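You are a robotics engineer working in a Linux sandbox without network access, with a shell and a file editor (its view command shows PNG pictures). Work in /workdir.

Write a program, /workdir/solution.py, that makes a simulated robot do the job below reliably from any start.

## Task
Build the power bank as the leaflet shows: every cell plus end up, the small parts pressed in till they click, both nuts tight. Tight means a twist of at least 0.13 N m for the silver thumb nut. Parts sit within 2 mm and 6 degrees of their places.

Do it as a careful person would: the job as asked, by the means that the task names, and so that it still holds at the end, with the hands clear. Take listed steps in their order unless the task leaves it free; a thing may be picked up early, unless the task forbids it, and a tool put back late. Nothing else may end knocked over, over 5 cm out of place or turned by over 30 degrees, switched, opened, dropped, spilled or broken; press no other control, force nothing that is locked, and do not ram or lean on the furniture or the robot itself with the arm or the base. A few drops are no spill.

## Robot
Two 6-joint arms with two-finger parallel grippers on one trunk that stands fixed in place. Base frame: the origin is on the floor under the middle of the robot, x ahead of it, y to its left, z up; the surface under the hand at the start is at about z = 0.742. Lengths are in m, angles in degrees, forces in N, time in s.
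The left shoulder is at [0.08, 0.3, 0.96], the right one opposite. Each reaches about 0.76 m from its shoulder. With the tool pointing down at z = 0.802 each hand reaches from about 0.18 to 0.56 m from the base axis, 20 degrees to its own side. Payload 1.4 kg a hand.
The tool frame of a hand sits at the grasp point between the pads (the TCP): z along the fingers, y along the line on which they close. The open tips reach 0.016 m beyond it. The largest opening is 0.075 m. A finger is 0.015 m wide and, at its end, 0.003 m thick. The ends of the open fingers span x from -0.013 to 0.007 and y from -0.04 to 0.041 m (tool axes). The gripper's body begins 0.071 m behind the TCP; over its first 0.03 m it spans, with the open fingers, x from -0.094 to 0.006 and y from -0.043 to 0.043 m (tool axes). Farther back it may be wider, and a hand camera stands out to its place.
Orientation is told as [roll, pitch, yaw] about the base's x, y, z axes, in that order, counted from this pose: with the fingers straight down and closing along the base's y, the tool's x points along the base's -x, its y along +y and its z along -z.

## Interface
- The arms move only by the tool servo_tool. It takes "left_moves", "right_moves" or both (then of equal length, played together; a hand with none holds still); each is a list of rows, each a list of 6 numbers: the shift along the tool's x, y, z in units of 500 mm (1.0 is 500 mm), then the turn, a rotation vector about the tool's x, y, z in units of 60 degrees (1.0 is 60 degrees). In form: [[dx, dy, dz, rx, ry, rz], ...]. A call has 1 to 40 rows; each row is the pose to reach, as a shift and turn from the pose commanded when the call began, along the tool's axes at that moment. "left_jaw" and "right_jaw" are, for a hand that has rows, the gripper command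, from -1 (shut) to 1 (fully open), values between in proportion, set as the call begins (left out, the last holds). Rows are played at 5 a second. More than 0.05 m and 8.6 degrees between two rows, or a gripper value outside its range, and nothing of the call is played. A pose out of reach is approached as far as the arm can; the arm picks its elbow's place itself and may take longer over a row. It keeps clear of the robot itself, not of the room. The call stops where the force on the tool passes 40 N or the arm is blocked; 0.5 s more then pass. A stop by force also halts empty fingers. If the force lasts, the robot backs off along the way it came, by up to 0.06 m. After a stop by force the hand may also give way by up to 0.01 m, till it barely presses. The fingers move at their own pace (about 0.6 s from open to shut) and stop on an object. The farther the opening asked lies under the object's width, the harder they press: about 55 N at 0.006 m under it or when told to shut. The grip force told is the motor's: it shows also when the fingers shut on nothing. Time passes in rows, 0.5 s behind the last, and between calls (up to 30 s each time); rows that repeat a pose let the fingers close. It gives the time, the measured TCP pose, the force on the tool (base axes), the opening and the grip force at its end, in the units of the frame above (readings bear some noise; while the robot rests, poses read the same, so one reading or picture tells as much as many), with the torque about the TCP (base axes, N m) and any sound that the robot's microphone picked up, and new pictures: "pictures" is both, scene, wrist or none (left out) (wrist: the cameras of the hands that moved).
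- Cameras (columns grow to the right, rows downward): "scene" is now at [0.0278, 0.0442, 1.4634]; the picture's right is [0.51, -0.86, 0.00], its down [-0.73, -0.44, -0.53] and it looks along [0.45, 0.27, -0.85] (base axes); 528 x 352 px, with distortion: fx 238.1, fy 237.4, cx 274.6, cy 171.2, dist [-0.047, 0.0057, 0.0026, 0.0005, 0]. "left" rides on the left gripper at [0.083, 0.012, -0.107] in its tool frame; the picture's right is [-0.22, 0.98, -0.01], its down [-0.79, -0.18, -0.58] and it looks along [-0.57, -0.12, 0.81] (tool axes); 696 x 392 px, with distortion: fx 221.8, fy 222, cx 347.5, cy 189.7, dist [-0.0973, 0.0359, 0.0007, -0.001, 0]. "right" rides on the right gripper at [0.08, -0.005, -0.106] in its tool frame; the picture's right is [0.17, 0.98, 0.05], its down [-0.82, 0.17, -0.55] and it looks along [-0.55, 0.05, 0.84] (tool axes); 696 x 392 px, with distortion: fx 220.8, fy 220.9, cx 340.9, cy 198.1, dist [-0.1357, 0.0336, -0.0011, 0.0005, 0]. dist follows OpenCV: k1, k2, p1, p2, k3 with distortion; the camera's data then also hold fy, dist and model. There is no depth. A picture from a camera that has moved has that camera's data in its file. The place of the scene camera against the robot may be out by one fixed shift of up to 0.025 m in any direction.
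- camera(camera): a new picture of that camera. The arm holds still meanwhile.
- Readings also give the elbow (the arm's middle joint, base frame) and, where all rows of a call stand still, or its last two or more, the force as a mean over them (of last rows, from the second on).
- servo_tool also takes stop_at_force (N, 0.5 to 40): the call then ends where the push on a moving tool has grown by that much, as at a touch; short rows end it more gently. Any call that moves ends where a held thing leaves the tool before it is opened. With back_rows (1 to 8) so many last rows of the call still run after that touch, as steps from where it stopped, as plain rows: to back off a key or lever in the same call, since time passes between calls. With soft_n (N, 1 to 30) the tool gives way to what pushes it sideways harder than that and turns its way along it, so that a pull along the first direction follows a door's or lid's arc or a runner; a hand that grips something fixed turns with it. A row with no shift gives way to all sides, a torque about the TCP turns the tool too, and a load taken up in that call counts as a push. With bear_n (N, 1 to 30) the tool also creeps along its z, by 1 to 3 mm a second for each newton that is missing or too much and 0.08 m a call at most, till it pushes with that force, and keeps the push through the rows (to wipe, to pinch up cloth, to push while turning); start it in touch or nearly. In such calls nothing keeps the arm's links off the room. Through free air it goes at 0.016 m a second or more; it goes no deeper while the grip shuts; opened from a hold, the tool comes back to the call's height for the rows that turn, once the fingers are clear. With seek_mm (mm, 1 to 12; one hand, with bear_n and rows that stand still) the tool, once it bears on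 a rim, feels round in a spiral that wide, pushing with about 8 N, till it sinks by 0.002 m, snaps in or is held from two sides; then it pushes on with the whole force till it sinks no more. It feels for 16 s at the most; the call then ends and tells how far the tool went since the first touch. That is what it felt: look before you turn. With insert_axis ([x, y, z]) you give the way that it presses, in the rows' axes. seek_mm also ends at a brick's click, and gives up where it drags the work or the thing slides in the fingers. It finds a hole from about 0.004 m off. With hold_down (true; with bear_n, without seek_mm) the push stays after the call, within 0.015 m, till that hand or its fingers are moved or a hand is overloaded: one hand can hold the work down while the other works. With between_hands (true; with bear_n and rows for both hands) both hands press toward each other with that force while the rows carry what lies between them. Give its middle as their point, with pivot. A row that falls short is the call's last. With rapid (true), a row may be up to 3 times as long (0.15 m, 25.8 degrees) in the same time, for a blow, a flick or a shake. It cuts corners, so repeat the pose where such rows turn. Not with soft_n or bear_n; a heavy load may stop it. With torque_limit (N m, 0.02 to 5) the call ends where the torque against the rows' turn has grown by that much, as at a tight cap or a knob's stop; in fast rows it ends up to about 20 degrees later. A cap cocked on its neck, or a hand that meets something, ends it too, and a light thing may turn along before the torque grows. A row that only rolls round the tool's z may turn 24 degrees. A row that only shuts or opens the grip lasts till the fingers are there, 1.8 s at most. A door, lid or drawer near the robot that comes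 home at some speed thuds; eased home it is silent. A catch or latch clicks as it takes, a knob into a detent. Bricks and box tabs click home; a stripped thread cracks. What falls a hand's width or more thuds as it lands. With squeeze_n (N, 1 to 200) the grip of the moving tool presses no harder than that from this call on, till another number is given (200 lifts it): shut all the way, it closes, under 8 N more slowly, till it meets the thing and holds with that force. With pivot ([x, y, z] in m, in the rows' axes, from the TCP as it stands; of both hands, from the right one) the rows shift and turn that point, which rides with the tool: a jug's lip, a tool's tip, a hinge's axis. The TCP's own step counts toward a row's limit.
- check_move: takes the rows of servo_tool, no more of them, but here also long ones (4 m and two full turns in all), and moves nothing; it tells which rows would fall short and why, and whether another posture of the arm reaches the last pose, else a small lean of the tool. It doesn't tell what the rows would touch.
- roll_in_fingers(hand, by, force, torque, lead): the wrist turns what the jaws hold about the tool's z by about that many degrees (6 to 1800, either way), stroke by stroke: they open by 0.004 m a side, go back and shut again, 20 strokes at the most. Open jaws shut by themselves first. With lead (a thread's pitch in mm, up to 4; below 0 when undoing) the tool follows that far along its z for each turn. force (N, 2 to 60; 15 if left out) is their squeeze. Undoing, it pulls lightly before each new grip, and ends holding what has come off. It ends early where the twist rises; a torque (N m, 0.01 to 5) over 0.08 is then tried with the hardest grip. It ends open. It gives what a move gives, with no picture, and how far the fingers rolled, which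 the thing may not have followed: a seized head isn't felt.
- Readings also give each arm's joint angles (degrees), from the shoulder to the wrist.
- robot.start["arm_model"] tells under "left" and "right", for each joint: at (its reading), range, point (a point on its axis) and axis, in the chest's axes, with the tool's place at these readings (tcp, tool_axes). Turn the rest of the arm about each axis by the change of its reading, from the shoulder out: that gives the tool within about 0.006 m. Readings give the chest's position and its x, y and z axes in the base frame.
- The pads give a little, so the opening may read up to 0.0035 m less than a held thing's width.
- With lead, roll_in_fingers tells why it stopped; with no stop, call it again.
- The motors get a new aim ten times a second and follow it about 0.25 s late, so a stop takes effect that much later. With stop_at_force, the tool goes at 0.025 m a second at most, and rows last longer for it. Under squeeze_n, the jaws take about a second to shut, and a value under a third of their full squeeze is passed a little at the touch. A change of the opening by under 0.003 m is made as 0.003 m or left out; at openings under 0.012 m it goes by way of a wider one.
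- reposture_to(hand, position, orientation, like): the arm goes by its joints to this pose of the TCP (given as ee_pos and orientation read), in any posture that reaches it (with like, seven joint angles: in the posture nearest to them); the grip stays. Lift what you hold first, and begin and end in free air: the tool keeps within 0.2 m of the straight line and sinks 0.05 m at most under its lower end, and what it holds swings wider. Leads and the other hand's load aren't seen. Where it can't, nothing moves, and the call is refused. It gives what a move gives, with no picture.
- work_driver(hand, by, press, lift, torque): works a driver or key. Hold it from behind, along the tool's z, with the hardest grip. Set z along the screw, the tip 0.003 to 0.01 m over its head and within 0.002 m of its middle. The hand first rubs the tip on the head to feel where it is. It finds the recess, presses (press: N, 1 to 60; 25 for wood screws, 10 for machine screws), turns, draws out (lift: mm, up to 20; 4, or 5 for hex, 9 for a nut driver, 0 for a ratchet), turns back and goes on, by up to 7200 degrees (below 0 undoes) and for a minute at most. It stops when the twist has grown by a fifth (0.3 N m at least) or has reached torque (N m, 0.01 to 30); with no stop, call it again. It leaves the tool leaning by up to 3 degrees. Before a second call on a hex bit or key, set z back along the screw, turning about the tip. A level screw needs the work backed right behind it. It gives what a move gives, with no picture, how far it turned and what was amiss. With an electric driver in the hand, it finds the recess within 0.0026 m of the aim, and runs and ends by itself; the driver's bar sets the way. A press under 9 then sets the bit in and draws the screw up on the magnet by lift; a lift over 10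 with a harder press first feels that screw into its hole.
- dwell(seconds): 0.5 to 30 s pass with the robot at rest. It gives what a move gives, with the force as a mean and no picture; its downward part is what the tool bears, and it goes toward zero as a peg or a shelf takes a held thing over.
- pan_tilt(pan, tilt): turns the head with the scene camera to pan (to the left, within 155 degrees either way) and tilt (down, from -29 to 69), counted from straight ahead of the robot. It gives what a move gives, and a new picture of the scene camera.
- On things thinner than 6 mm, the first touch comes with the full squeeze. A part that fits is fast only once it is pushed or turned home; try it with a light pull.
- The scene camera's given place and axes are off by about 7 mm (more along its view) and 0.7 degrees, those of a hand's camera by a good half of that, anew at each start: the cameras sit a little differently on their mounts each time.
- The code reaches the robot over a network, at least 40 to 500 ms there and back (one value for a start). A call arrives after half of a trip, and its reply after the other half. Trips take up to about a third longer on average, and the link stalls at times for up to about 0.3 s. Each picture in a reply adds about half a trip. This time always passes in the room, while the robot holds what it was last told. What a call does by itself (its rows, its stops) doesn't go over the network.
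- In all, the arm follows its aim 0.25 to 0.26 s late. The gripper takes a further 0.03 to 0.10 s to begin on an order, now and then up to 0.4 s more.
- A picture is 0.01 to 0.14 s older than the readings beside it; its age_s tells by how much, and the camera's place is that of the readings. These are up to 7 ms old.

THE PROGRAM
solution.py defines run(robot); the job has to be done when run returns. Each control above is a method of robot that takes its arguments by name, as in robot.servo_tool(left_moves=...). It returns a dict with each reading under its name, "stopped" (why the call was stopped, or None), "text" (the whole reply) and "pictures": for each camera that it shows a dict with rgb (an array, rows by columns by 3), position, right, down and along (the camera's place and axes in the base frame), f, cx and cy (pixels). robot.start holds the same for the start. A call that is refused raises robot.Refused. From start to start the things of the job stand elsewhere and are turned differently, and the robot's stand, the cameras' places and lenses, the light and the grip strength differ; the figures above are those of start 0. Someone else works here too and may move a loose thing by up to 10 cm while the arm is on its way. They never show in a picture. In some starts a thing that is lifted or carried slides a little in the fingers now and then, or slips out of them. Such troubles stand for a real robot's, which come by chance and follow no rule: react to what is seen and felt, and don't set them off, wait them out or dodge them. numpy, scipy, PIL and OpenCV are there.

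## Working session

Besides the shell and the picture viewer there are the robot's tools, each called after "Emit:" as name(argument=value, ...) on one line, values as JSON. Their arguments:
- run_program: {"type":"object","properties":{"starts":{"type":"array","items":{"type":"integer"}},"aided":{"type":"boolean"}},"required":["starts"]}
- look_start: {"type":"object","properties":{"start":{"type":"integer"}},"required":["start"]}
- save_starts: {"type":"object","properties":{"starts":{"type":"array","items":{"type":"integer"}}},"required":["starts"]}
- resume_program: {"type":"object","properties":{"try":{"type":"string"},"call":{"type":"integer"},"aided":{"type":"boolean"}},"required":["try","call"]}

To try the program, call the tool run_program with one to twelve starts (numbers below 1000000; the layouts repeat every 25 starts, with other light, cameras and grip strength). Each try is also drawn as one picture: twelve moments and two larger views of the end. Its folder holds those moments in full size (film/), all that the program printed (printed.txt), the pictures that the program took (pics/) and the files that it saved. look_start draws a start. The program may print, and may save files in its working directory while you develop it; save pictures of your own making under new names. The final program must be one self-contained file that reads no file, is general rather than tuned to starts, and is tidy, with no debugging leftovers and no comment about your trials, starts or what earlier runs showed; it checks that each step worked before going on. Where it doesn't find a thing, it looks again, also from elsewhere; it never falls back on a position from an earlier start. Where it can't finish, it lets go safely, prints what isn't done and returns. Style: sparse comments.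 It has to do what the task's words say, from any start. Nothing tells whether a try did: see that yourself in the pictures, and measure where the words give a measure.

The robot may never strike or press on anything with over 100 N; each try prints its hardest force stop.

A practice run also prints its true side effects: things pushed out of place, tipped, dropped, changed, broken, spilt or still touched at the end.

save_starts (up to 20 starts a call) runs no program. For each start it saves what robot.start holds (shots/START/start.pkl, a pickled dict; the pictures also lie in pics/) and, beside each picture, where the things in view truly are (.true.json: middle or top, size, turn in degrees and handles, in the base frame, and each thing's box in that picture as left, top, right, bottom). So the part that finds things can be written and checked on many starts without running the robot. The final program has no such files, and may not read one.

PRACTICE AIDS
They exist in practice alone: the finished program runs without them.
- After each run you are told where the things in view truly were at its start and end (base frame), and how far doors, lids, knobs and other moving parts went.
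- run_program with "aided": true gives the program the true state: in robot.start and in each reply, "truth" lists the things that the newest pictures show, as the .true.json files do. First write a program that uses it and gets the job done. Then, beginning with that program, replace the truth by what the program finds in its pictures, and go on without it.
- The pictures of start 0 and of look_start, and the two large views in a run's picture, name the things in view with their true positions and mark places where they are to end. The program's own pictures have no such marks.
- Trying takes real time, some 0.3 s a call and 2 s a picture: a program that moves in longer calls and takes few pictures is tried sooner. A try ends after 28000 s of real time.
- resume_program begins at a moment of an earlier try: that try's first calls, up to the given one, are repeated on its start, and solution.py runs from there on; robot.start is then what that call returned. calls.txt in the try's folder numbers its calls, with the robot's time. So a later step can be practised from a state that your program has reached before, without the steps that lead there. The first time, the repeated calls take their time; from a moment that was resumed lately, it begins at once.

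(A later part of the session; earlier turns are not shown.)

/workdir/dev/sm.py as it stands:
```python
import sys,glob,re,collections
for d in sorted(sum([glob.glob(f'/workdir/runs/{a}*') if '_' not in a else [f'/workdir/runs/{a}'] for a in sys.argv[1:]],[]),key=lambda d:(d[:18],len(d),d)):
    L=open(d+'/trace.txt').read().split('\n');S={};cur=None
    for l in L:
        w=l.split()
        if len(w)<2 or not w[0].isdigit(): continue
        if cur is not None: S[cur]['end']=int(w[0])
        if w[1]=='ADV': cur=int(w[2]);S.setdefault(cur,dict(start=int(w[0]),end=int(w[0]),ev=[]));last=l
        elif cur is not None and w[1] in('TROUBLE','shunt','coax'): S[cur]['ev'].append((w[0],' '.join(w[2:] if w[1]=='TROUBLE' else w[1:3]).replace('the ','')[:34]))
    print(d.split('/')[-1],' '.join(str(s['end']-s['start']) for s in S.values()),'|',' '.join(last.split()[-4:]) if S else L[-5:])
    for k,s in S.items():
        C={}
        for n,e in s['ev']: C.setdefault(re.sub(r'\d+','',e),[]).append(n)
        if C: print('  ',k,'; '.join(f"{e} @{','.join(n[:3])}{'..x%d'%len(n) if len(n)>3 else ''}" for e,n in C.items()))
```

```bash
cd /workdir; cat src/20_map.py; cat dev/tr.sh; cat dev/sol_dev.py
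```

```text
# ---------------------------------------------------------------- landmarks

PATCH = np.array([(u, v) for v in range(-5, 6) for u in range(-5, 6) if u * u + v * v <= 29], np.float32)


def standardise(values):
    values = values - values.mean(-1, keepdims=True)
    return values / (np.sqrt(np.einsum("...k,...k", values, values))[..., None] + 1e-3)


def reprojection(T, points, rays):
    """Angular errors of sightings, and their derivatives by the camera's twist."""
    local = ((points - T[..., :3, 3])[:, None] @ T[..., :3, :3])[:, 0]
    local[:, 2] = np.maximum(local[:, 2], 0.02)
    flat = local[:, :2] / local[:, 2:]
    J = np.concatenate([np.tile(np.eye(2), (len(flat), 1, 1)), -flat[..., None]], 2) / local[:, 2:, None]
    return flat - rays[:, :2], np.concatenate([-J, J @ skew(local)], 2)


def block_rows(blocks, columns, count):
    return sparse.bsr_matrix((blocks, columns, np.arange(len(blocks) + 1)),
                             shape=(len(blocks) * blocks.shape[1], count * blocks.shape[2]))


def adjust(views, points, sightings, tolerances):
    """Bundle adjustment of the views, the points and the calibration of both arms."""
    seen_in, seen, rays = sightings
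    calibrations = list(dict.fromkeys(view.calibration for view in views))
    count, f = 6 * len(views), np.array([view.lens.f[0] for view in views])[seen_in]
    slots = {c: count + 24 * k + np.arange(24) for k, c in enumerate(calibrations)}
    for tolerance in tolerances:
        T = np.array([view.T for view in views])[seen_in]
        error, J = reprojection(T, points[seen], rays)
        pixels = norm(error) * f
        weight = (f / max(0.4, tolerance) / np.hypot(1, pixels / tolerance))[:, None]
        by_point = -J[..., :3] @ np.swapaxes(T[:, :3, :3], 1, 2) * weight[..., None]
        A, B = block_rows(J * weight[..., None], seen_in, len(views)), block_rows(by_point, seen, len(points))
        firmness = np.tile(1e3 * np.eye(3), (len(points), 1, 1))
        np.add.at(firmness, seen, np.swapaxes(by_point, 1, 2) @ by_point)
        scatter = np.linalg.inv(firmness)
        V, W, r = block_rows(scatter, np.arange(len(points)), len(points)), A.T @ B, (error * weight).ravel()
        H = np.pad((A.T @ A - W @ V @ W.T).toarray(), (0, 24 * len(slots)))
        g = np.pad(A.T @ r - W @ (V @ (B.T @ r)), (0, 24 * len(slots)))
        for k, view in enumerate(views):
            expected, G, cov = view.calibration.camera(view.q)
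            at, D = np.r_[6 * k + np.arange(6), slots[view.calibration]], np.c_[np.eye(6), -G]
            H[np.ix_(at, at)] += D.T @ np.linalg.solve(cov, D)
            g[at] += D.T @ np.linalg.solve(cov, offset(expected, view.T))
        for c, at in slots.items():
            H[at, at] += c.spread ** -2
            g[at] += (c.values - c.prior) / c.spread ** 2
        cov = np.linalg.inv(H)
        step = -cov @ g
        points = points - (V @ (B.T @ r + W.T @ step[:count])).reshape(-1, 3)
        for view, twist in zip(views, step[:count].reshape(-1, 6)):
            view.T = view.T @ nudge(twist)
        for c, at in slots.items():
            c.values, c.cov = c.values + step[at], cov[np.ix_(at, at)]
    return points, scatter, pixels


def table_features(view, level):
    """SIFT features of the view as it would look from straight above."""
    height, pitch = view.eye[2] - level, 1.4 * MM
    span = np.arange(-1.9 * height, 1.9 * height, pitch)
    grid = np.stack(np.broadcast_arrays(span, span[:, None], -height), -1) + view.eye
    uv = view.project(grid)
    usable = ((view.room(uv) > 4) & (norm(grid - view.eye) < 2.15 * height)).astype(np.uint8)
    x, y, w, h = cv2.boundingRect(usable)
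    crop = np.s_[y:y + h, x:x + w]
    flat = sample(cv2.cvtColor(view.rgb, cv2.COLOR_RGB2GRAY), uv[crop], cv2.INTER_CUBIC)
    flat = cv2.convertScaleAbs(flat, alpha=140 / max(np.median(flat[usable[crop] > 0]), 20))
    finder = cv2.SIFT_create(600, contrastThreshold=0.02, enable_precise_upscale=True)
    keys, codes = finder.detectAndCompute(flat, usable[crop])
    if len(keys) < 10:
        return None
    points = grid[y, x] + pitch * np.array([(*key.pt, 0) for key in keys])
    return points, unit(codes), np.array([key.angle for key in keys]) * DEG, view.lens.rays(view.project(points))


def rough_alignment(views):
    """Calibrates the arms from features on the table, and returns the table's height."""
    features = [table_features(view, TABLE_GUESS) for view in views]
    seen_in, rays, points = [], [], []
    for (i, a), (j, b) in itertools.combinations([item for item in enumerate(features) if item[1]], 2):
        cost = 2 - 2 * a[1] @ b[1].T
        cost[(norm(a[0][:, None] - b[0]) > 0.14) | (abs(wrap(a[2][:, None] - b[2])) > 30 * DEG)] = 2
        best, ranked = cost.argmin(1), np.partition(cost, 1, axis=1)
        mine = np.flatnonzero((cost.argmin(0)[best] == np.arange(len(best)))
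                              & (ranked[:, 0] < np.minimum(0.55 * ranked[:, 1], 0.15)))
        if len(mine) < 8:
            continue
        agree = cv2.estimateAffine2D(a[0][mine, :2] / MM, b[0][best[mine], :2] / MM, ransacReprojThreshold=8)[1]
        for k in mine[agree.ravel() > 0] if agree.sum() >= 8 else []:
            seen_in += [i, j]
            rays += [a[3][k], b[3][best[k]]]
            points.append((a[0][k] + b[0][best[k]]) / 2)
    if len(points) < 100:
        raise Trouble("the hand cameras see too little of the table")
    sightings = np.array(seen_in), np.arange(len(rays)) // 2, np.array(rays)
    points, _, pixels = adjust(views, np.array(points), sightings, (30, 15, 8, 4, 2, 1, 1, 0.5, 0.5, 0.5))
    heights = points[pixels[::2] < 0.7, 2]
    return np.percentile(heights[abs(heights - TABLE_GUESS) < 0.035], 25)


class Landmarks:
    """Small flat patches of the room, by which each new picture is placed."""

    FIELDS = "points", "axes", "patches", "origins", "scatter"

    def __init__(self):
        self.points, self.axes, self.patches = np.zeros((0, 3)), np.zeros((0, 2, 3)), np.zeros((0, 3, len(PATCH)), "f")
        self.origins, self.scatter = np.zeros((0, 3)), np.zeros((0, 3, 3))

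    def keep(self, chosen):
        for name in self.FIELDS:
            setattr(self, name, getattr(self, name)[chosen])

    def extend(self, view, others, normal, depths):
        """Adds the corners of the view that other views show on one of the planes normal . x = depth."""
        grey, free = view.grey(), (view.free > 7).astype(np.uint8)
        for u, v in view.project(self.points[self.comparable(view, 1.5, 35 * DEG)[0]]).astype(int):
            cv2.circle(free, (int(u), int(v)), 6, 0, -1)
        strength = cv2.cornerMinEigenVal(grey / np.median(grey), 5) * free
        v, u = np.nonzero((strength == cv2.dilate(strength, np.ones((7, 7)))) & (strength > 3e-4))
        uv = np.c_[u, v][np.argsort(-strength[v, u])[:250]].astype(np.float32)
        rays = view.rays(uv[:, None] + [[0, 0], [1, 0], [0, 1]])
        steep = unit(rays[:, 0]) @ normal < -0.3
        uv, rays = uv[steep], rays[steep]
        spots = view.eye + (rays / (rays @ normal)[..., None])[:, None] * (depths - view.eye @ normal)[:, None, None]
        points, axes = spots[:, :, 0], spots[:, :, 1:] - spots[:, :, :1]
        around = uv[:, None] + PATCH
        patch, votes = standardise(sample(grey, around)), np.zeros(points.shape[:2])
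        for other in others:
            at = other.project(points)
            k = (other.room(at) > 6) & (norm(unit(points - view.eye) - unit(points - other.eye)) > 0.08)
            grid = at[k][:, None].astype("f") + PATCH @ other.slopes(points[k], axes[k]).astype("f")
            likeness = np.einsum("nk,nk->n", standardise(sample(other.grey(), grid)), patch[np.nonzero(k)[0]])
            votes[k] += np.maximum(likeness - 0.75, 0)
        best = np.arange(len(uv)), votes.argmax(1)
        points, axes = points[best], axes[best]
        good = (votes[best] > 0.33) & (norm(points - view.eye) < 0.65)
        gradients = [standardise(sample(grey, around + d)) - standardise(sample(grey, around - d)) for d in np.eye(2) / 2]
        new = (points, axes, np.stack([patch] + gradients, 1), np.tile(view.eye, (len(uv), 1)),
               np.tile(np.eye(3) * MM ** 2, (len(uv), 1, 1)))
        for name, values in zip(self.FIELDS, new):
            setattr(self, name, np.concatenate([getattr(self, name), values[good]]))

    def comparable(self, view, zoom, angle):
        uv, warp = view.project(self.points), view.slopes(self.points, self.axes)
        stretch = np.linalg.svd(warp, compute_uv=False)
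        turn = norm(unit(self.origins - self.points) - unit(view.eye - self.points))
        k = np.flatnonzero((view.room(uv) > 2 + 5 * stretch[:, 0]) & (stretch[:, 0] < zoom) & (stretch[:, 1] > 0.5)
                           & (turn < angle))
        return k, uv[k], warp[k], stretch[k].mean(1)

    def match(self, view, reach=0):
        """The landmarks that the view shows, with their pixels and the uncertainty of these."""
        k, start, warp, zoom = self.comparable(view, 3.5, 65 * DEG)
        blurs = view.grey(), view.grey(1.3), view.grey(2.2)
        stack, level = np.concatenate(blurs), np.digitize(zoom, (1.4, 2.2))[:, None] * [0, len(view.rgb)]
        grid, (patch, gradients) = PATCH @ warp.astype("f"), np.split(self.patches[k], [1], axis=1)

        def seen(at):
            return standardise(sample(stack, (at + level).astype("f")[:, None] + grid))

        shifts = 2.0 * np.array(list(itertools.product(range(-reach, reach + 1), repeat=2)))
        uv = start + shifts[np.argmax([(seen(start + d) * patch[:, 0]).sum(1) for d in shifts], axis=0)]
        softness = np.linalg.inv(gradients @ np.swapaxes(gradients, 1, 2) + 1e-4 * np.eye(2))
        for _ in range(7):
            step = (patch - seen(uv)[:, None]) @ np.swapaxes(gradients, 1, 2) @ softness
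            uv = uv + (np.clip(step, -1, 1) @ warp)[:, 0]
        likeness = (seen(uv) * patch[:, 0]).sum(1)
        good = (likeness > 0.92) & (norm(uv - start) < 3 + 2 * reach)
        cov = np.swapaxes(warp, 1, 2) @ softness @ warp * (0.1 * (1.01 - likeness))[:, None, None] + 0.02 * np.eye(2)
        return k[good], uv[good], cov[good]

    def refine(self, views):
        found = [self.match(view) for view in views]
        seen_in = np.concatenate([np.full(len(k), i) for i, (k, _, _) in enumerate(found)])
        seen = np.concatenate([k for k, _, _ in found])
        rays = np.concatenate([view.lens.rays(uv) for view, (_, uv, _) in zip(views, found)])
        self.points, self.scatter, pixels = adjust(views, self.points, (seen_in, seen, rays), (1, 0.5, 0.3, 0.3))
        close, total = (np.bincount(seen, w, len(self.points)) for w in (pixels < 0.5, None))
        self.keep((close >= 3) & (close >= 0.7 * total))
        trace("refine", len(self.points), len(seen), np.percentile(pixels, [50, 90]), np.bincount(seen_in).min())

    def resect(self, view, expected, prior, first_reach):
        view.T = expected
        for reach, tolerances in ((first_reach, np.geomspace(6 * first_reach, 2, 3 + first_reach // 2)), (0, (2, 1.5, 1.5))):
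            k, uv, cov = self.match(view, reach)
            points = self.points[k]
            J = np.swapaxes(view.slopes(points, MM * view.T[:3, :3].T), 1, 2) / MM
            by_point = J @ view.T[:3, :3].T
            whiten = np.linalg.inv(np.linalg.cholesky(cov + by_point @ self.scatter[k] @ np.swapaxes(by_point, 1, 2)))
            J = whiten @ np.concatenate([-J, J @ skew(apply(inv(view.T), points))], 2)
            for tolerance in tolerances:
                error = (whiten @ (view.project(points) - uv)[..., None])[..., 0]
                weight = 1 / (1 + (norm(error) / tolerance) ** 2)
                A = (J * weight[:, None, None]).reshape(-1, 6)
                pull = A.T @ (error * weight[:, None]).ravel() + prior @ offset(expected, view.T)
                view.cov = np.linalg.inv(A.T @ A + prior)
                view.T = view.T @ nudge(-view.cov @ pull)
        view.support = weight.sum()
        return view.support, view.T, view.cov

    def place(self, view):
        """Sets the view's pose, and lets its arm's calibration learn from it."""
        c = view.calibration
        expected, G, play = c.camera(view.q)
        prior = np.linalg.inv(play + G @ c.cov @ G.T)
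        near = self.resect(view, expected, prior, 2)
        move = offset(expected, view.T)
        if near[0] < 40 or move @ prior @ move > 25:
            if self.resect(view, expected, prior / 25, 9 if near[0] < 40 else 2)[0] > max(1.07 * near[0] + 0.5, 5):
                return
        view.support, view.T, view.cov = near
        if norm(view.q - c.last_lesson) > 8 * DEG:
            gain = c.cov @ G.T @ prior
            c.values = c.values + gain @ offset(expected, view.T)
            c.cov, c.last_lesson = c.cov - gain @ (G @ c.cov - view.cov @ gain.T), view.q
#!/bin/bash
# tr.sh run from to [exclude regex]
awk -v a=$2 -v b=$3 '$1>=a && $1<=b' /workdir/runs/$1/trace.txt | grep -Ev "${4:-^$}" | sed -E 's/ +/ /g; s/\[ /[/g; s/ \]/]/g; s/([0-9]\.[0-9])[0-9] /\1 /g; s/([0-9]\.[0-9])[0-9]\]/\1]/g; s/array//g; s/np.float64//g' | cut -c1-${W:-170}
import sys
sys.path.insert(0, '/workdir/dev')
import go
def run(robot): go.run(robot)
```

```bash
cd /workdir; cat src/30_scene.py
```

```text
# ---------------------------------------------------------------- finding things

def table_tilt(points):
    """The rotation that makes the flat patches near each other lie level."""
    steps = (points[:, None] - points).reshape(-1, 3)
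    steps, slope = steps[(norm(steps) < 0.12) & (abs(steps[:, 2]) < 4 * MM)], np.zeros(2)
    for tolerance in np.geomspace(2 * MM, 0.4 * MM, 40):
        weighted = steps[:, :2] * np.exp(-((steps[:, 2] - steps[:, :2] @ slope) / tolerance) ** 2 / 2)[:, None]
        slope = np.linalg.solve(weighted.T @ steps[:, :2], weighted.T @ steps[:, 2])
    return Rotation.from_rotvec([-slope[1], slope[0], 0]).as_matrix()


def leaning_boards(points, level):
    """The leaflets, as solid slabs fitted to the landmarks above the table."""
    points, boards = points[points[:, 2] > level + 0.035], []
    while len(points) > 30 and len(boards) < 2:
        a, b, c = points[RANDOM.integers(len(points), size=(3, 400))]
        normals = unit(np.cross(b - a, c - a))
        near = (abs(points @ normals.T - (a * normals).sum(1)) < 3 * MM) & (abs(abs(normals[:, 2]) - 0.5) < 0.3)
        on = near[:, near.sum(0).argmax()]
        if on.sum() < 25:
            break
        on &= norm(points - np.median(points[on], axis=0)) < 0.3
        middle = points[on].mean(0)
        normal = np.linalg.svd(points[on] - middle, full_matrices=False)[2][2]
        normal = normal * np.sign(normal[2])
        side = unit(np.cross(UP, normal))
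        T = pose(np.c_[side, np.cross(normal, side), normal], middle)
        left, right = np.percentile((points[on] - middle) @ side, (0.5, 99.5)) / MM
        boards.append(Thing(Shape("leaflet").solid(-250, 0, right - left + 50, 440, ((left + right) / 2, 0)), T))
        points = points[boards[-1].shape.distance(T, points) > 0.03]
    return boards


def fence(shoulder, work):
    """A bound to the left of the shoulder and the work, short of the room's wall."""
    way = (work - shoulder)[:2]
    T = pose(rot(2, np.arctan2(way[1], way[0]) + np.arcsin(min(0.26 / norm(way), 1))), shoulder)
    return Thing(Shape("wall").solid(-300, 500, 1000, 200, (300, 320)), T)


class Mosaic:
    """How well the views agree on colours and edges, at each place over the table."""

    PITCH, BORDER = 2.5 * MM, 50

    def __init__(self, views, low, high):
        self.views, self.maps = views, collections.OrderedDict()
        self.grid = np.stack(np.meshgrid(*(np.arange(a, b, self.PITCH) for a, b in zip(low, high))), -1)

    def blend(self, z, values, power):
        coarse = self.grid[::4, ::4] + 1.5 * self.PITCH
        points, votes, total = np.dstack([coarse, np.full(coarse.shape[:2], z)]), 0, 4.0
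        for view in self.views:
            uv, weight = (cv2.resize(a.astype("f"), None, fx=4, fy=4)[:len(self.grid), :self.grid.shape[1]]
                          for a in (view.project(points), norm(points - view.eye) ** -power))
            weight = np.atleast_3d(weight * (view.room(uv) > 0))
            votes, total = votes + weight * np.atleast_3d(values(view, uv)), total + weight
        return votes / total

    def layer(self, cue, z):
        z = round(z / (4 * MM)) * 4 * MM
        if (cue, z) not in self.maps:
            if cue in COLOURS:
                layer = self.blend(z, lambda view, uv: view.shows(cue, uv), 2)[..., 0]
            else:
                tone = np.log(self.blend(z, lambda view, uv: sample(view.rgb, uv) / view.calibration.white.astype("f"), 4) + 0.2)
                slope = cv2.Scharr(tone, -1, 1, 0, scale=1 / 32) + 1j * cv2.Scharr(tone, -1, 0, 1, scale=1 / 32)
                layer = (slope ** 2).sum(2) / ((abs(slope) ** 2).sum(2) + 0.002)
            self.maps[cue, z] = np.pad(layer, self.BORDER)
            if len(self.maps) > 30:
                self.maps.popitem(last=False)
        self.maps.move_to_end((cue, z))
        return self.maps[cue, z]

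    def at(self, cue, points):
        return sample(self.layer(cue, points[0, 2]), (points[:, :2] - self.grid[0, 0]) / self.PITCH + self.BORDER)

    def share(self, cue, points, weights=None):
        rows, columns = self.grid.shape[:2]
        cells = (points[:, :2] / self.PITCH).round().astype(int) + self.BORDER
        parts = (self.layer(cue, z)[v:v + rows, u:u + columns] for (u, v), z in zip(cells, points[:, 2]))
        return sum(parts if weights is None else map(np.multiply, parts, weights.tolist())).real / len(points)

    def candidates(self, shape, rests, count):
        """The likeliest poses of the shape, which lies as in one of the rests, turned about the vertical."""
        best, which, poses = np.zeros(self.grid.shape[:2], "f"), np.zeros(self.grid.shape[:2], int), []
        for rest in rests:
            spots = {colour: points for colour, points in shape.spots_seen(rest, rest[:3, 3] + UP).items() if colour != "dim"}
            edges, tangents, weights = shape.edges_seen(rest, rest[:3, 3] + 0.2 * UP)
            few = np.s_[::len(edges) // 40 + 1]
            turns = 1 if shape.round and abs(rest[2, 2]) > 0.9 else 24 if Thing(shape, rest).radius < 0.03 else 60
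            for angle in np.arange(turns if spots else 0) * 2 * np.pi / turns:
                T = spin(2, angle) @ rest
                shares = [self.share(colour, apply(T, points)) + 0.1 for colour, points in spots.items()]
                score = np.prod(shares, axis=0) ** (1 / len(shares)) - 0.1
                normals = tangents[few] @ T[:3, :3].T @ [1j, 1, 0]
                score *= 0.1 + np.maximum(self.share("edges", apply(T, edges[few]), normals ** 2 * weights[few] / weights.mean()), 0)
                which[score > best], best = len(poses), np.maximum(best, score)
                poses.append(T)
        v, u = np.nonzero((best == cv2.dilate(best, np.ones((9, 9)))) & (best > max(0.02, 0.2 * best.max())))
        cells = sorted(zip(v, u), key=best.__getitem__, reverse=True)[:count]
        return [Thing(shape, shift(*self.grid[cell]) @ poses[which[cell]], best[cell]) for cell in cells]


def resting(shape, R, z):
    return pose(R, (*-(R @ shape.bounds().mean(0))[:2], z + shape.reach(-R[2])))


def merit(thing):
    return thing.rating * (1 if thing.upright else 0.9)


class Scene:
    """The table, the holder, the parts and what else stands about."""

    AREA = (0.1, -0.7), (0.85, 0.85)

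    def __init__(self, views):
        self.views, self.shapes = list(views), make_shapes()
        self.things, self.risers, self.mistaken = [], [], []
        self.level, self.landmarks = rough_alignment(views), Landmarks()
        self.add_landmarks(views, UP, self.level + np.arange(-0.02, 0.036, 0.002))
        stand = about(np.array([0.5, 0, self.level]), table_tilt(self.landmarks.points))
        self.landmarks = Landmarks()
        for view in views:
            view.T, view.calibration.stand = stand @ view.T, stand
            view.mask_hand(2)
        self.add_landmarks(views, UP, self.level + np.arange(-0.02, 0.036, 0.002))
        facing = rot(2, -12 * DEG) @ rot(1, -55 * DEG) @ UP
        self.add_landmarks(views, facing, facing @ [0.75, 0, self.level] + np.arange(-0.15, 0.15, 0.003))
        self.boards = leaning_boards(self.landmarks.points, self.level)
        balance_white(views, self.level)

    def add_landmarks(self, views, normal, depths):
        for view in views:
            nearest = sorted(self.views, key=lambda other: norm(other.eye - view.eye))
            self.landmarks.extend(view, nearest[1:11], normal, depths)
        for _ in range(2):
            self.landmarks.refine(self.views)

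    def named(self, name):
        return [thing for thing in self.things if thing.shape.name == name]

    def loose(self, name=None):
        return [t for t in self.things if t.shape.name in ([name] if name else PARTS) and t not in self.stack]

    def clearance(self, balls, skip=(), table=True, room=0.03):
        if table:
            heights = balls @ [0, 0, 1, -1] - self.level
            low = balls[heights < room + 0.02]
            to_clutter = self.clutter.query(low[:, :3], distance_upper_bound=0.08)[0] - low[:, 3] - 0.01
            room = min(heights.min(), to_clutter.min(initial=room))
        for thing in self.things + self.boards + self.risers:
            near = balls[norm(balls[:, :3] - thing.middle) - balls[:, 3] < thing.radius + room]
            if len(near) and thing not in skip:
                room = min(room, (thing.shape.distance(thing.T, near[:, :3]) - near[:, 3]).min())
        return room

    def inside(self, points, skip):
        hit = np.zeros(points.shape[:-1], bool)
        for thing in {*self.things, *self.boards, *self.risers} - {skip}:
            near = norm(points - thing.middle) < thing.radius
            hit[near] |= thing.shape.distance(thing.T, points[near]) < 0
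        return hit

    def free_spots(self, thing):
        """Places on the bare table and on the risers where the thing may be set down."""
        room = max(thing.shape.bounds()[1, :2]) * 0.8
        cells = np.argwhere(self.bare[::8, ::8] > room) * 8 * Mosaic.PITCH
        places = [(*(self.AREA[0] + cell[::-1]), self.level) for cell in cells]
        places = [p for p in places if self.clearance(np.array([[*p, 0]]) + [0, 0, 0.01, 0], [thing], False, 1) > room + 0.015]
        places += [riser.T[:3, 3] for riser in self.risers if min(riser.radius / thing.radius, 1) > 0.3
                   and self.clearance(moved(riser.T, np.zeros((1, 4))), [thing, riser], False, 1) > 0.02]
        return pose(p=np.reshape(places, (-1, 3)))

    def map_table(self, mosaic):
        """Notes the bare table about the work, the risers, and where unknown things lie."""
        table, mat = (mosaic.share(colour, np.array([[0, 0, self.level]])) for colour in ("table", "mat"))
        bare = (table > 0.6).astype(np.uint8)
        cells = [(thing.corners[:, :2] - self.AREA[0]) / mosaic.PITCH for thing in self.things]
        known = cv2.fillConvexPoly(0 * bare, cv2.convexHull(np.concatenate(cells).astype(np.int32)), 1)
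        known = cv2.distanceTransform(1 - known, cv2.DIST_L2, 3) * mosaic.PITCH < 0.1
        self.bare = cv2.distanceTransform(bare * known, cv2.DIST_L2, 3) * mosaic.PITCH
        self.risers = [Thing(Shape("riser").solid(-9, 0, *1.15 * thing.shape.bounds()[1, :2] / MM), thing.T)
                       for thing in self.things if thing.T[2, 3] > self.level + 7 * MM and thing.shape.name in ON_RISERS]
        points = mosaic.grid[::4, ::4][cv2.blur(table + mat, (5, 5))[::4, ::4] < 0.25]
        points = np.c_[points, np.full(len(points), self.level + 0.01)]
        self.note_clutter(points[apply(inv(self.holder.T), points)[:, 0] > 0.25])

    def note_clutter(self, points):
        self.clutter = cKDTree(points[np.min([t.shape.distance(t.T, points) for t in self.things], axis=0) > 0.03])

    def move_stack(self, base, before):
        for thing in self.stack:
            if thing is not base:
                thing.T = base.T @ inv(before) @ thing.T

    def is_free(self, thing):
        """Whether the thing is clear of all that is known, and neither on nor under a loose part."""
        room = max(min(np.subtract(*thing.shape.bounds()[::-1])) / 2 - 3 * MM, MM)
        column = thing.middle + np.arange(-20, 21, 2)[:, None] * MM * UP
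        return (all(board.shape.distance(board.T, thing.middle) > -0.02 for board in self.boards)
                and all(other.shape.distance(other.T, column if other in self.loose() else thing.middle).min() > room
                        and norm(other.middle - thing.middle) > 8 * MM for other in self.things if other is not thing))

    def refine(self, thing, views, flat=3.0, height=2.5, tilt=1.0):
        others = [other for other in self.things if other.shape is not thing.shape or norm(other.middle - thing.middle) > 15 * MM]
        search(thing.doubt(flat, height, tilt, 7), views, others, 200 if tilt < 5 else 600)
        fit([thing.doubt(3, height, min(tilt, 3), 4)], views, others)
        thing.rating = likeness(thing, views, others)(thing.T[None], 0)[0]
        return thing

    def seems_gone(self, thing, views):
        views = [view for view in best_views(views, thing, 4)
                 if norm(view.eye - thing.middle) < 0.4 and len(outline(view, thing, self.things)[0]) > 20]
        return len(views) > 1 and self.refine(Thing(thing.shape, thing.T), views).rating < 0.22 * thing.shape.plainness

    def identify(self, thing, views):
        """The best of all the ways in which the thing may lie about its place."""
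        def evidence(trial, trust=1.0):
            surplus = trust * merit(trial) - 0.2 * shape.plainness
            return surplus * (sum((outline(view, trial, others)[2] ** 2).sum() for view in views) if surplus > 0 else 1)

        shape, found = thing.shape, [thing]
        jitter = pose(p=RANDOM.normal(0, [2 * MM + 0.05 * thing.radius] * 2 + [2 * MM], (40, 3)))
        floor = max(thing.T[2, 3] - shape.reach(-thing.T[2, :3]), self.level + MM)
        others = [other for other in self.things if other is not thing]
        for R in shape.lies:
            turns = spin(2, np.arange(1 if shape.round and abs(R[2, 2]) > 0.9 else 18) * 20 * DEG)
            trials = [Thing(shape, T) for T in shift(*thing.middle[:2]) @ turns @ resting(shape, R, floor)]
            ratings = [likeness(trial, views[:3], others)(jitter @ trial.T, 1.5 * MM).max() for trial in trials]
            found += [self.refine(trials[k], views, 3 + 50 * thing.radius) for k in np.argsort(ratings)[-2:]]
        found.sort(key=evidence, reverse=True)
        leaning = [self.refine(Thing(shape, trial.T), views, 3, 4, 10) for trial in found[:3]]
        best = max(leaning, key=evidence)
        trace(" lies", thing, [(round(np.arccos(min(t.T[2, 2], 1)) / DEG), round(100 * t.rating), round(evidence(t))) for t in found[:4] + leaning])
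        return best if evidence(best, 0.85) > evidence(found[0]) else found[0]

    def open_share(self, thing, mosaic):
        """How much of what lies around the thing is table, mat, wood or something known."""
        ring, ways = apply(thing.T, thing.shape.balls()[:, :3]), compass(12)
        ring = (*thing.middle[:2], ring[:, 2].min()) + ways * (((ring - thing.middle) @ ways.T).max(0) + 8 * MM)[:, None]
        known = np.min([other.shape.distance(other.T, ring) for other in self.things], axis=0) < 6 * MM
        return np.minimum(known + sum(mosaic.at(colour, ring) for colour in ("table", "mat", "wood")) / 0.7, 1).mean()

    def credit(self, thing):
        """Less than one where such a thing has been looked for in vain."""
        return 0.85 ** sum(other.shape is thing.shape and norm(other.middle - thing.middle) < 0.02 for other in self.mistaken)

    def candidates(self, mosaic, name, wanted, any_lie):
        shape, tops = self.shapes[name], [round((thing.corners[:, 2].max() - self.level) / MM) for thing in self.stack]
        lifts = [11.5] if name in ON_RISERS else [0] if name in ("rack", "sleeve") else [1, 5]
        rests = [resting(shape, R, self.level + lift * MM) for R in shape.lies[:4 if any_lie else 1]
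                 for lift in ({*lifts, 1, 6, 18, tops[0], max(tops)} if any_lie else lifts)]
        trials = [t for t in mosaic.candidates(shape, rests, 100) if norm(t.middle - self.holder.middle) < 0.65 and self.is_free(t)]
        trials.sort(key=lambda thing: -thing.rating * self.credit(thing))
        scores, found = [thing.rating * self.credit(thing) for thing in trials[:12]], []
        for thing, score in zip(trials, scores):
            trust, views = min(score / min(scores[:wanted]) + 0.2, 1), best_views(mosaic.views, thing, 7)
            if len(views) > 1 and trust > 0.7:
                self.refine(thing, views, 3 + 50 * thing.radius, 4 if any_lie else 2.5)
                found.append((thing, trust * self.credit(thing) * min(self.open_share(thing, mosaic) + 0.15, 1)))
        found.sort(key=lambda item: -merit(item[0]) * item[1])
        for thing, trust in found[:wanted + 1]:
            if any_lie or thing.radius < 0.025:
                thing = self.identify(thing, best_views(mosaic.views, thing, 7))
            thing.rating *= trust
            yield thing

    def missing(self):
        return {name: count - len(self.named(name)) for name, count in {"rack": 1, **PARTS}.items() if count > len(self.named(name))}

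    def find_parts(self, mosaic, any_lie=False, least=0.25):
        """Adds the missing things that the mosaic's views show, and returns them."""
        known = len(self.things)
        for name, wanted in self.missing().items():
            found = sorted(self.candidates(mosaic, name, wanted, any_lie), key=merit, reverse=True)
            trace("found", [(t, round(100 * merit(t))) for t in found])
            for thing in found:
                plain = merit(thing) / thing.shape.plainness ** any_lie > least + 0.05 * (not thing.upright)
                if plain and name in self.missing() and self.is_free(thing):
                    self.things.append(thing)
        return self.things[known:]

    def find_holder(self, mosaic):
        shape, best = self.shapes["holder in jig"], (0.3, None, None)
        rests = [shift(z=self.level + z) for z in np.arange(-12, 12, 4) * MM]
        for trial, scale in itertools.product(mosaic.candidates(shape, rests, 3), (0.95 * MM, MM, 1.05 * MM)):
            shape.scale, thing = scale, Thing(shape, trial.T)
            views = best_views(mosaic.views, thing, 6)
            best = max(best, (search(thing.doubt(3, 4, 0.05, 4), views), thing, scale), key=lambda item: item[0])
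        trace("holder", best)
        if best[1] is None:
            raise Trouble("the cell holder is not to be seen")
        _, both, shape.scale = best
        mosaic.maps.clear()
        views = best_views(mosaic.views, both, 14)
        fit([both.doubt(3, 3, 0.05, 3)], views, (), (3, 2, 2, 1.5), rescale=True)
        for other in self.shapes.values():
            other.scale = shape.scale
        self.level = both.T[2, 3] - 7.5 * shape.scale
        self.holder, jig = (Thing(self.shapes[name], both.T).doubt(1, 0.2, 0.05, 1) for name in ("holder", "jig"))
        self.things, self.stack = [self.holder, jig], [self.holder]
        fit(self.things, views)
```

```bash
cd /workdir; python dev/sm.py 048; grep -n "STEP\|step" runs/048_start206/trace.txt | head -30; grep -E "TROUBLE|plan|coax|shunt|make way|review|  gap|seen" runs/048_start206/trace.txt | sed -E 's/ +/ /g' | cut -c1-150 | tail -75
```

```text
048_start200 63 51 52 46 34 29 39 77 30 80 32 108 | t 1987 cpu 456
   9 stopped in row  (left hand): held @483; charge board was not caught well @496
   11 coax port @578,623,641..x5; port block was not what it seemed @599; no hand can take port block @615,619
048_start204 113 53 47 40 42 38 63 75 | t 1541 cpu 178
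   7 green cell slipped out of fingers @451; coax green @470,480,491..x5; left arm finds no free way @472,482,493..x5
048_start205 102 33 67 51 79 60 56 73 171 152 | t 2473 cpu 456
   8 shunt charge @566; charge board was not caught well @585; coax contact @600; shunt contact @619,674; contact plate was not caught well @637; charge board was not what it seeme @655
   9 shunt charge @737,748; stopped in row  (right hand): hel @748; charge board is no longer where it @751; no hand can take charge board @812,817; charge board was not what it seeme @824,887
048_start206 58 55 44 46 51 37 50 44 89 66 40 208 100 22 | t 2724 cpu 464
   8 coax contact @430; shunt contact @448
   9 shunt charge @519; stopped in row  (left hand): held @553
   11 shunt port @625,654,682..x5; port block was not caught well @636,666,694..x5; coax port @776
   12 sleeve was not caught well @845
   13 no hand can take top plate @933,939,945..x5
048_start209 73 63 59 43 67 59 62 74 51 36 41 37 180 74 246 1208 | t 6527 cpu 265
   7 green cell has moved @474
   8 contact plate has moved @547,558
   12 shunt sleeve @710; sleeve is no longer where it was @731
   13 shunt top @890
   15 right arm fell short @1642,1738,1818..x4; nut does not come tight @2416
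048_start211 167 48 60 65 75 60 42 45 42 77 216 31 75 38 161 85 49 64 | t 3591 cpu 214
048_start213 69 37 40 40 50 41 37 29 33 41 32 32 68 30 92 87 56 51 | t 2498 cpu 164
048_start214 68 64 63 57 68 37 89 191 51 114 250 40 68 114 108 116 86 32 | t 4466 cpu 263
   9 charge board was not caught well @754; port block was not what it seemed @770; shunt charge @795
   13 top plate was not caught well @1224
048_start217 109 42 62 56 48 42 47 51 40 42 49 130 60 33 173 280 324 54 | t 4358 cpu 279
   0 pink cell slipped out of fingers @133
   11 shunt port @633; port block was not caught well @652
   16 button has moved @1312; button was not caught well @1503; shunt button @1521,1547
048_start219 69 72 45 55 33 41 39 52 42 140 49 145 | t 2435 cpu 376
   9 charge board was not caught well @513,544,579
   11 no hand can take port block @682; coax port @691,706,723..x6; stopped in row  (left hand): forc @700; shunt port @779; port block was not caught well @794
048_start222 80 58 57 51 38 34 32 144 34 94 233 46 168 44 90 156 99 50 | t 4091 cpu 288
   7 green cell slipped out of fingers @408; shunt green @431,454
   15 shunt nut @1248,1284
048_start223 64 44 42 62 136 49 40 61 122 84 37 42 80 100 105 233 | t 3690 cpu 312
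   8 contact plate was not caught well @563; coax contact @580; shunt contact @599
   9 shunt charge @665,676; charge board has moved @669
   13 coax top @908; shunt top @928
   15 coax nut @1113,1289,1325; nut has moved @1207; nut was not what it seemed @1214,1276,1308; nut slipped out of fingers @1256; stopped in row  (left hand): hel @1258; stopped in row  (right hand): arm @1343
587 seen [ 0.69 0.52 -0.26] 0.6 0.92 72
593 seen [-0.02 -0.08 -0.11] 0.44 0.62 38
595 gap 15.8 16.7
625 plan port block [410.12 -35.05 756.07] None inf None
625 shunt port block right 8.6 [ 340. -120. 750.36] 1.0
628 seen [ 0.39 -0.15 -0.08] 0.62 0.84 17
632 seen [ 0.04 -0.11 0. ] 0.65 0.83 13
634 gap 30.3 27.9
636 TROUBLE the port block was not caught well 
654 review port block [411.95 -33.93 756.98] 1 0.48
654 plan port block [411.95 -33.93 756.98] None inf None
654 shunt port block right 9.4 [ 340. -100. 750.36] 1.0
658 seen [ 0.32 -0.29 -0.45] 0.54 0.86 14
662 seen [-0.15 -0.19 -0.21] 0.43 0.81 11
664 gap 30.3 27.9
666 TROUBLE the port block was not caught well 
682 review port block [413.37 -35.63 758.12] 1 0.48
682 plan port block [413.37 -35.63 758.12] None inf None
682 shunt port block right 7.8 [ 340. -120. 750.36] 1.0
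686 seen [ 0.78 1.65 -1.14] 0.52 0.56 18
690 seen [ 0.08 -0.41 -0.62] 0.4 0.86 12
692 gap 30.599999999999998 27.9
694 TROUBLE the port block was not caught well 
712 review port block [413.38 -34.67 756.89] 1 0.39
712 plan port block [413.38 -34.67 756.89] None inf None
712 shunt port block right 7.9 [ 340. -120. 750.36] 1.0
717 seen [ 1.17 1.46 -0.79] 0.59 0.54 19
727 seen [ 0.12 -0.11 -0.07] 0.66 0.88 10
729 gap 30.4 27.9
731 TROUBLE the port block was not caught well 
746 review port block [415.07 -33.03 755.74] 1 0.6
746 plan port block [415.07 -33.03 755.74] None inf None
746 shunt port block right 9.9 [ 340. -100. 750.36] 1.0
751 seen [0.23 0.01 0.07] 0.62 0.86 15
755 seen [0.05 0.04 0.08] 0.64 0.82 8
757 gap 30.3 27.9
759 TROUBLE the port block was not caught well 
776 review port block [414.1 -30.99 757.16] 1 0.38
776 plan port block [414.1 -30.99 757.16] None inf None
776 make way 1.9
776 coax port block right [-12.37 15.71 -0.18 0. 0. 0. ] [31.96 49.62 80.21 51.49 0.43 87.58] 2 0.433
794 review port block [415.67 -48.95 755.76] 1 0.61
794 plan port block [415.67 -48.95 755.76] left 4.2 30
798 seen [0.13 0.05 0.27] 0.48 0.85 14
806 seen [ 1.34 1.58 -0.61] 0.38 0.81 12
808 gap 14.1 14.9
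833 plan sleeve [584.67 323.6 782.91] left 3.1 40
837 seen [ 0.17 0.03 -0.09] 0.61 0.86 38
841 seen [ 0.23 -0.04 -0.93] 0.51 0.8 13
843 gap 54.1 50.1
845 TROUBLE the sleeve was not caught well 
860 review sleeve [585.28 323.27 783.15] 1 0.56
860 plan sleeve [585.28 323.27 783.15] left 3.3 50
864 seen [-0.26 -0.2 -0.9 ] 0.52 0.76 21
866 seen [-0.36 0.05 -0.35] 0.67 0.93 8
868 gap 51.7 50.1
933 plan top plate [642.66 103.46 764.88] None inf None
933 make way inf
933 TROUBLE no hand can take the top plate 
939 review top plate [642.75 103.4 765. ] 1 0.63
939 plan top plate [642.75 103.4 765. ] None inf None
939 make way inf
939 TROUBLE no hand can take the top plate 
945 review top plate [642.92 103.51 764.97] 1 0.68
945 plan top plate [642.92 103.51 764.97] None inf None
945 make way inf
945 TROUBLE no hand can take the top plate 
948 review top plate [642.93 103.48 765.02] 1 0.72
948 plan top plate [642.93 103.48 765.02] None inf None
948 make way inf
948 TROUBLE no hand can take the top plate 
951 review top plate [642.73 103.5 765.18] 1 0.69
951 plan top plate [642.73 103.5 765.18] None inf None
951 make way inf
951 TROUBLE no hand can take the top plate 
```

```bash
cd /workdir; for d in runs/04[5-8]_start*; do awk -v d=$d '/ plan | shunt /{n=$3" "$4; l=$0} / gap /{ if (n !~ /cell/) printf "%s %s %.1f %.1f d=%.1f\n", substr(d,6), n, $3, $4, $3-$4}' $d/trace.txt; done > /tmp/gaps.txt; for n in "port block" sleeve "top plate" "contact plate" "charge board" button dome nut lamp; do echo "$n: $(grep "$n" /tmp/gaps.txt | awk '{printf "%s/%s ", $(NF-1), substr($NF,3)}')"; done; sed -n '/def make_shapes/,/^def /p' src/05_shape.py | head -90
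```

```text
port block: 15.0/-0.8 31.3/-0.9 16.7/-0.8 30.4/-0.7 15.9/-0.8 15.1/-1.0 31.8/-0.7 27.9/2.4 27.9/2.4 27.9/2.7 27.9/2.5 27.9/2.4 14.9/-0.8 15.7/-1.1 29.7/-0.7 31.9/-1.0 16.4/-0.8 15.2/-15.2 15.2/-0.8 28.3/-28.3 31.8/-0.8 15.7/-1.0 
sleeve: 50.5/0.0 50.9/-0.4 52.0/-0.7 52.0/-0.7 51.6/-0.1 51.3/-0.4 50.8/-0.1 57.3/-0.4 52.9/0.8 56.3/0.0 50.5/1.2 50.1/1.2 55.1/0.0 56.3/1.7 56.3/-0.3 56.3/-0.3 56.3/-0.1 53.6/-0.3 53.6/-0.3 51.1/-0.6 57.2/-0.2 50.1/4.0 50.1/1.6 53.0/0.6 53.0/-0.5 53.5/-0.3 57.3/2.0 57.3/-0.3 55.3/0.8 51.2/-0.3 57.2/-0.4 57.2/-0.4 52.9/0.9 
top plate: 50.5/-0.3 50.9/-0.2 50.9/-0.7 52.0/-1.1 52.0/-0.7 52.0/-0.9 52.0/-1.1 52.0/-0.9 51.6/-51.6 51.6/-51.6 51.6/-0.3 51.6/-0.1 51.3/-0.7 50.8/-0.4 57.3/-0.8 52.9/-0.5 52.9/-0.9 56.3/-0.4 50.5/-0.5 50.1/-0.5 50.1/-0.6 55.1/-0.2 55.1/-0.4 55.1/-0.4 56.3/-1.1 56.3/-0.7 56.3/-0.4 53.6/-0.8 51.1/-0.2 51.1/-0.9 57.2/-0.5 53.0/-0.7 53.0/-1.0 53.5/-0.7 57.3/-0.8 55.3/-55.3 55.3/-0.7 51.2/-0.7 57.2/-0.8 52.9/-0.7 52.9/-0.7 
contact plate: 42.4/-1.0 41.5/-1.0 43.1/-0.9 45.9/-0.7 45.8/-0.6 45.9/-0.8 45.9/-0.8 44.6/-0.9 43.7/1.2 41.6/-41.2 41.6/-0.6 41.6/-0.9 41.4/-0.9 41.4/-0.9 46.6/-0.7 41.3/-0.8 41.2/-41.2 41.2/-0.6 41.2/-0.9 40.9/-0.9 40.9/-0.9 43.2/-0.9 43.6/-0.7 46.7/-0.9 45.0/-0.9 41.7/-0.7 41.5/-0.7 46.6/-0.7 43.1/-43.1 43.1/-0.2 43.1/-0.9 
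charge board: 33.9/-0.6 37.5/-0.7 37.6/-1.0 37.6/-1.0 36.5/-1.2 33.4/-33.4 33.4/-1.7 35.8/-1.0 34.0/-0.9 34.0/-0.9 33.9/-0.9 33.9/6.4 38.1/-0.8 38.1/-0.8 33.8/-14.6 33.8/-0.9 33.7/-33.7 33.4/-0.9 33.4/-3.1 35.3/-1.0 35.7/-0.7 38.2/-0.8 36.9/-36.9 36.9/-0.9 36.9/-0.9 34.2/-0.8 33.9/-33.9 33.9/-33.0 33.9/-33.9 33.9/-0.9 38.1/-0.8 35.3/-1.1 35.3/-1.1 
button: 11.5/-0.3 11.6/-0.6 11.8/-0.2 11.8/-0.5 11.7/-0.7 11.6/-0.5 13.1/-0.1 12.0/-0.4 12.8/-0.4 11.5/-11.5 11.4/-0.5 12.8/-0.4 12.2/-0.4 12.2/-0.5 13.1/-0.2 12.6/-0.3 11.7/-0.7 11.7/-10.9 11.7/-0.7 11.7/-0.7 11.7/-0.7 13.0/-0.5 
dome: 26.9/-0.5 25.6/-0.9 25.6/-1.2 27.4/-1.0 26.4/-1.2 24.5/-0.9 27.3/-1.2 
nut: 19.6/-2.3 20.4/-1.1 20.8/-1.2 20.8/-0.8 20.9/-0.9 19.9/-1.2 19.9/-1.2 18.9/-1.0 18.9/-2.2 21.2/-0.9 21.2/-1.2 19.6/-1.3 19.6/-2.1 19.8/-2.0 19.8/-2.2 21.2/-1.7 21.2/-1.2 20.5/-1.0 20.5/-1.0 19.0/-1.1 19.0/-1.9 21.2/-2.1 21.2/-2.1 21.2/-2.4 21.2/-1.4 19.6/-1.7 19.6/-2.3 19.6/-1.4 
lamp: 18.8/-1.0 18.8/-1.2 18.8/-1.0 18.8/-1.0 18.2/-1.1 17.9/-0.9 17.0/-1.0 19.1/-1.0 16.9/-1.0 16.7/-0.9 17.7/-1.1 17.8/-0.6 17.8/-1.1 19.1/-0.8 18.4/-0.7 18.4/-1.0 17.1/-1.1 17.0/-0.8 19.1/-0.9 19.1/-0.9 17.6/-1.0 
def make_shapes():
    shapes = {name: Shape(name) for name in ("holder", "jig", "holder in jig", "rack", *PARTS)}
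    for holder in shapes["holder"], shapes["holder in jig"]:
        holder.block(16.2, 22, 111, 48.6, weights=(1, 0, 0)).block(0, 16.2, 115.6, 54, weights=(0.3, 0.3, 0.7))
        holder.line((-20, -27.5, 9.6), (20, -27.5, 9.6)).line((-20, -27.4, 15.8), (20, -27.4, 15.8))
        holder.paint("yellow", (-15, -5, 5, 15), [-27.5], [13]).paint("black", range(-42, 43, 21), (-19, 0, 19), [22])
        for at in POCKETS:
            holder.rim(22, 18.2, 18.2, 6.2, at)
        for at in STUDS:
            holder.block(22, 99, 4, at=at, weights=(0, 1, 0))
    for jig in shapes["jig"], shapes["holder in jig"]:
        jig.block(-6.7, -1, 164.6, 92, weights=(0.7, 0, 0.7))
        jig.paint("wood", (-74, 74), (-38, -12, 12, 38), [-1]).paint("wood", (-25, 0, 25), [-38], [-1])
        for side in (-1, 1):
            jig.solid(0, 7, 23, 10, (54.4 * side, -33)).solid(0, 7, 9, 40, (63.7 * side, -10))
    rack = shapes["rack"].solid(0, 17, 191, 90.5).rim(17, 191, 90.5, 5).rim(0, 191, 90.5, 5)
    rack.paint("wood", (-90, -50, 0, 50, 90), (-40, 0, 40), [17])
    for at in itertools.product((-75.6, -25.2, 25.2, 75.6), (-25.2, 25.2)):
        rack.rim(17, 19.6, 19.6, 7, at)
    for colour in ("pink", "green"):
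        cell = shapes[colour + " cell"].block(0, 64, 18, weights=(0, 1, 0.6)).rim(65, 7.5).rim(64.8, 15.3)
        cell.paint(colour, [0], [0], range(8, 58, 6))
    plate = shapes["contact plate"].slab(0, 4, 106, 44.2).guides(4, 6, 70, 36, 8.4, 1.2).line((42.2, -21, 4), (42.2, 21, 4))
    plate.paint("yellow", (-42, -20, 0, 20, 36), (-18, 0, 18), [3]).paint("red", [48], (-17, -12, -7, 7, 12, 17), [4])
    for side, at in zip((-1, 1), STUDS):
        plate.rim(4, 5, at=at).rim(4, 80.5, 8.5, at=(0, 10.5 * side))
    board = shapes["charge board"].slab(1.3, 2.6, 69.8, 35.8).solid(0, 1.3, 60, 28)
    board.solid(2.6, 5.7, 6, 6, BUTTON_AT).rim(5.7, 6.2, 6.2, at=BUTTON_AT)
    board.paint("black", (-6, 2), (-4, 4), [3]).paint("black", (21, 27), (-10, 0, 10), [3])
    board.paint("blue", (-32, -17), (-10, 10), [2.8]).paint("blue", (-12, -2, 8), (-15.5, 15.5), [2.8])
    for at, size in (LAMP_AT, np.array([18, 18])), (PORT_AT, np.array([16.3, 30.2])):
        board.rim(3, *size, at=at).guides(2.6, 4.6, *size, 6.4, 2, at)
        board.paint("white", *(at + (size / 2 + 1.4) * [[-1], [1]]).T, [4.6])
    chip = shapes["lamp chip"].block(0, 5, 18, 18, weights=(1, 0.2, 0.4)).rim(5.6, 13.7)
    chip.paint("yellow", (-3, 0, 3), (-3, 0, 3), [5.5]).paint("white", (-5, 5), (-5, 5), [0])
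    port = shapes["port block"].block(0, 14.8, 16, 29.8)
    port.paint("white", (-5, 0, 5), (-12.5, 0, 12.5), [15]).paint("white", (-4, 4), (-10, 0, 10), [0])
    port.paint("dim", (-3.5, 0, 3.5), (-7, 7), [15]).paint("white", [0], (-2, 0, 2), [12])
    for y in (-7.1, 7.1):
        port.rim(15.2, 12.6, 5.6, at=(0, y))
    sleeve = shapes["sleeve"].rim(70, 116, 54).rim(70, 112, 49.6, weight=0.5).rim(0, 116, 54)
    for x, y in corners((-57.6, -26.6), (57.6, 26.6)):
        sleeve.line((x, y, 0), (x, y, 70))
    for side in (-1, 1):
        sleeve.solid(0, 70, 114, 2, (0, 26 * side)).solid(0, 70, 2, 52, (57 * side, 0))
    sleeve.paint("teal", (-50, -17, 17, 50), (-26, 26), (10, 35, 60))
    top = shapes["top plate"].block(0, 6, 116.1, 54.1, weights=(1, 0, 1))
    top.rim(6, 7.5, at=BUTTON_AT).rim(6, 20.3, at=LAMP_AT).rim(6, 19.2, 33.4, at=PORT_AT)
    top.paint("black", (-52, -38, -24, 40, 52), (-21, -10, 10, 21), [4])
    for at in STUDS:
        top.rim(6, 4.8, at=at)
    nut = shapes["nut"].block(3.6, 12.6, 19.8, weights=(1, 0.3, 0.3)).block(0, 3.6, 15, weights=(0.5, 0.2, 1))
    nut.rim(13, 4.7, weight=2).rim(0, 4.7, weight=2)
    nut.paint("white", (-4.5, 4.5), (-4.5, 4.5), (0, 12.5)).paint("dim", [0], [0], (0, 13))
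    button = shapes["button"].block(6, 14, 12.3, weights=(1, 1, 0.7)).block(0, 6, 7.2, weights=(0, 1, 1))
    button.paint("red", (-3.5, 3.5), (-3.5, 3.5), (8, 12)).paint("red", (-1.5, 1.5), (-1.5, 1.5), [2])
    dome = shapes["dome"].block(6, 13.2, 25.8, weights=(0.8, 1, 0.8)).block(0, 6, 19.4, weights=(0, 1, 1)).cap(13.2, 18.3, 25.8)
    dome.paint("white", (-7, 0, 7), (-7, 0, 7), [12]).paint("white", (-5, 5), (-5, 5), [3])
    for name, angles in LIES.items():
        shapes[name].lies += list(rot(0, DEG * np.array(angles)))
    for shape in port, sleeve:
        shape.lies.append(rot(1, 90 * DEG))
    nut.plainness, dome.plainness, port.plainness = 0.7, 0.85, 0.85
    return shapes


class Thing:
    def __init__(self, shape, T, rating=1.0):
        self.shape, self.T, self.cov, self.rating, self.reviewed = shape, T, None, rating, False

    def __repr__(self):
        return self.shape.name

    @property
    def middle(self):
        return apply(self.T, np.add(*self.shape.bounds()) / 2)

    @property
    def corners(self):
        return apply(self.T, corners(*self.shape.bounds()))

    @property
    def upright(self):
        return self.T[2, 2] > 0.9

    @property
    def radius(self):
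        return norm(np.subtract(*self.shape.bounds())) / 2

    def doubt(self, flat, height, tilt, turn):
```

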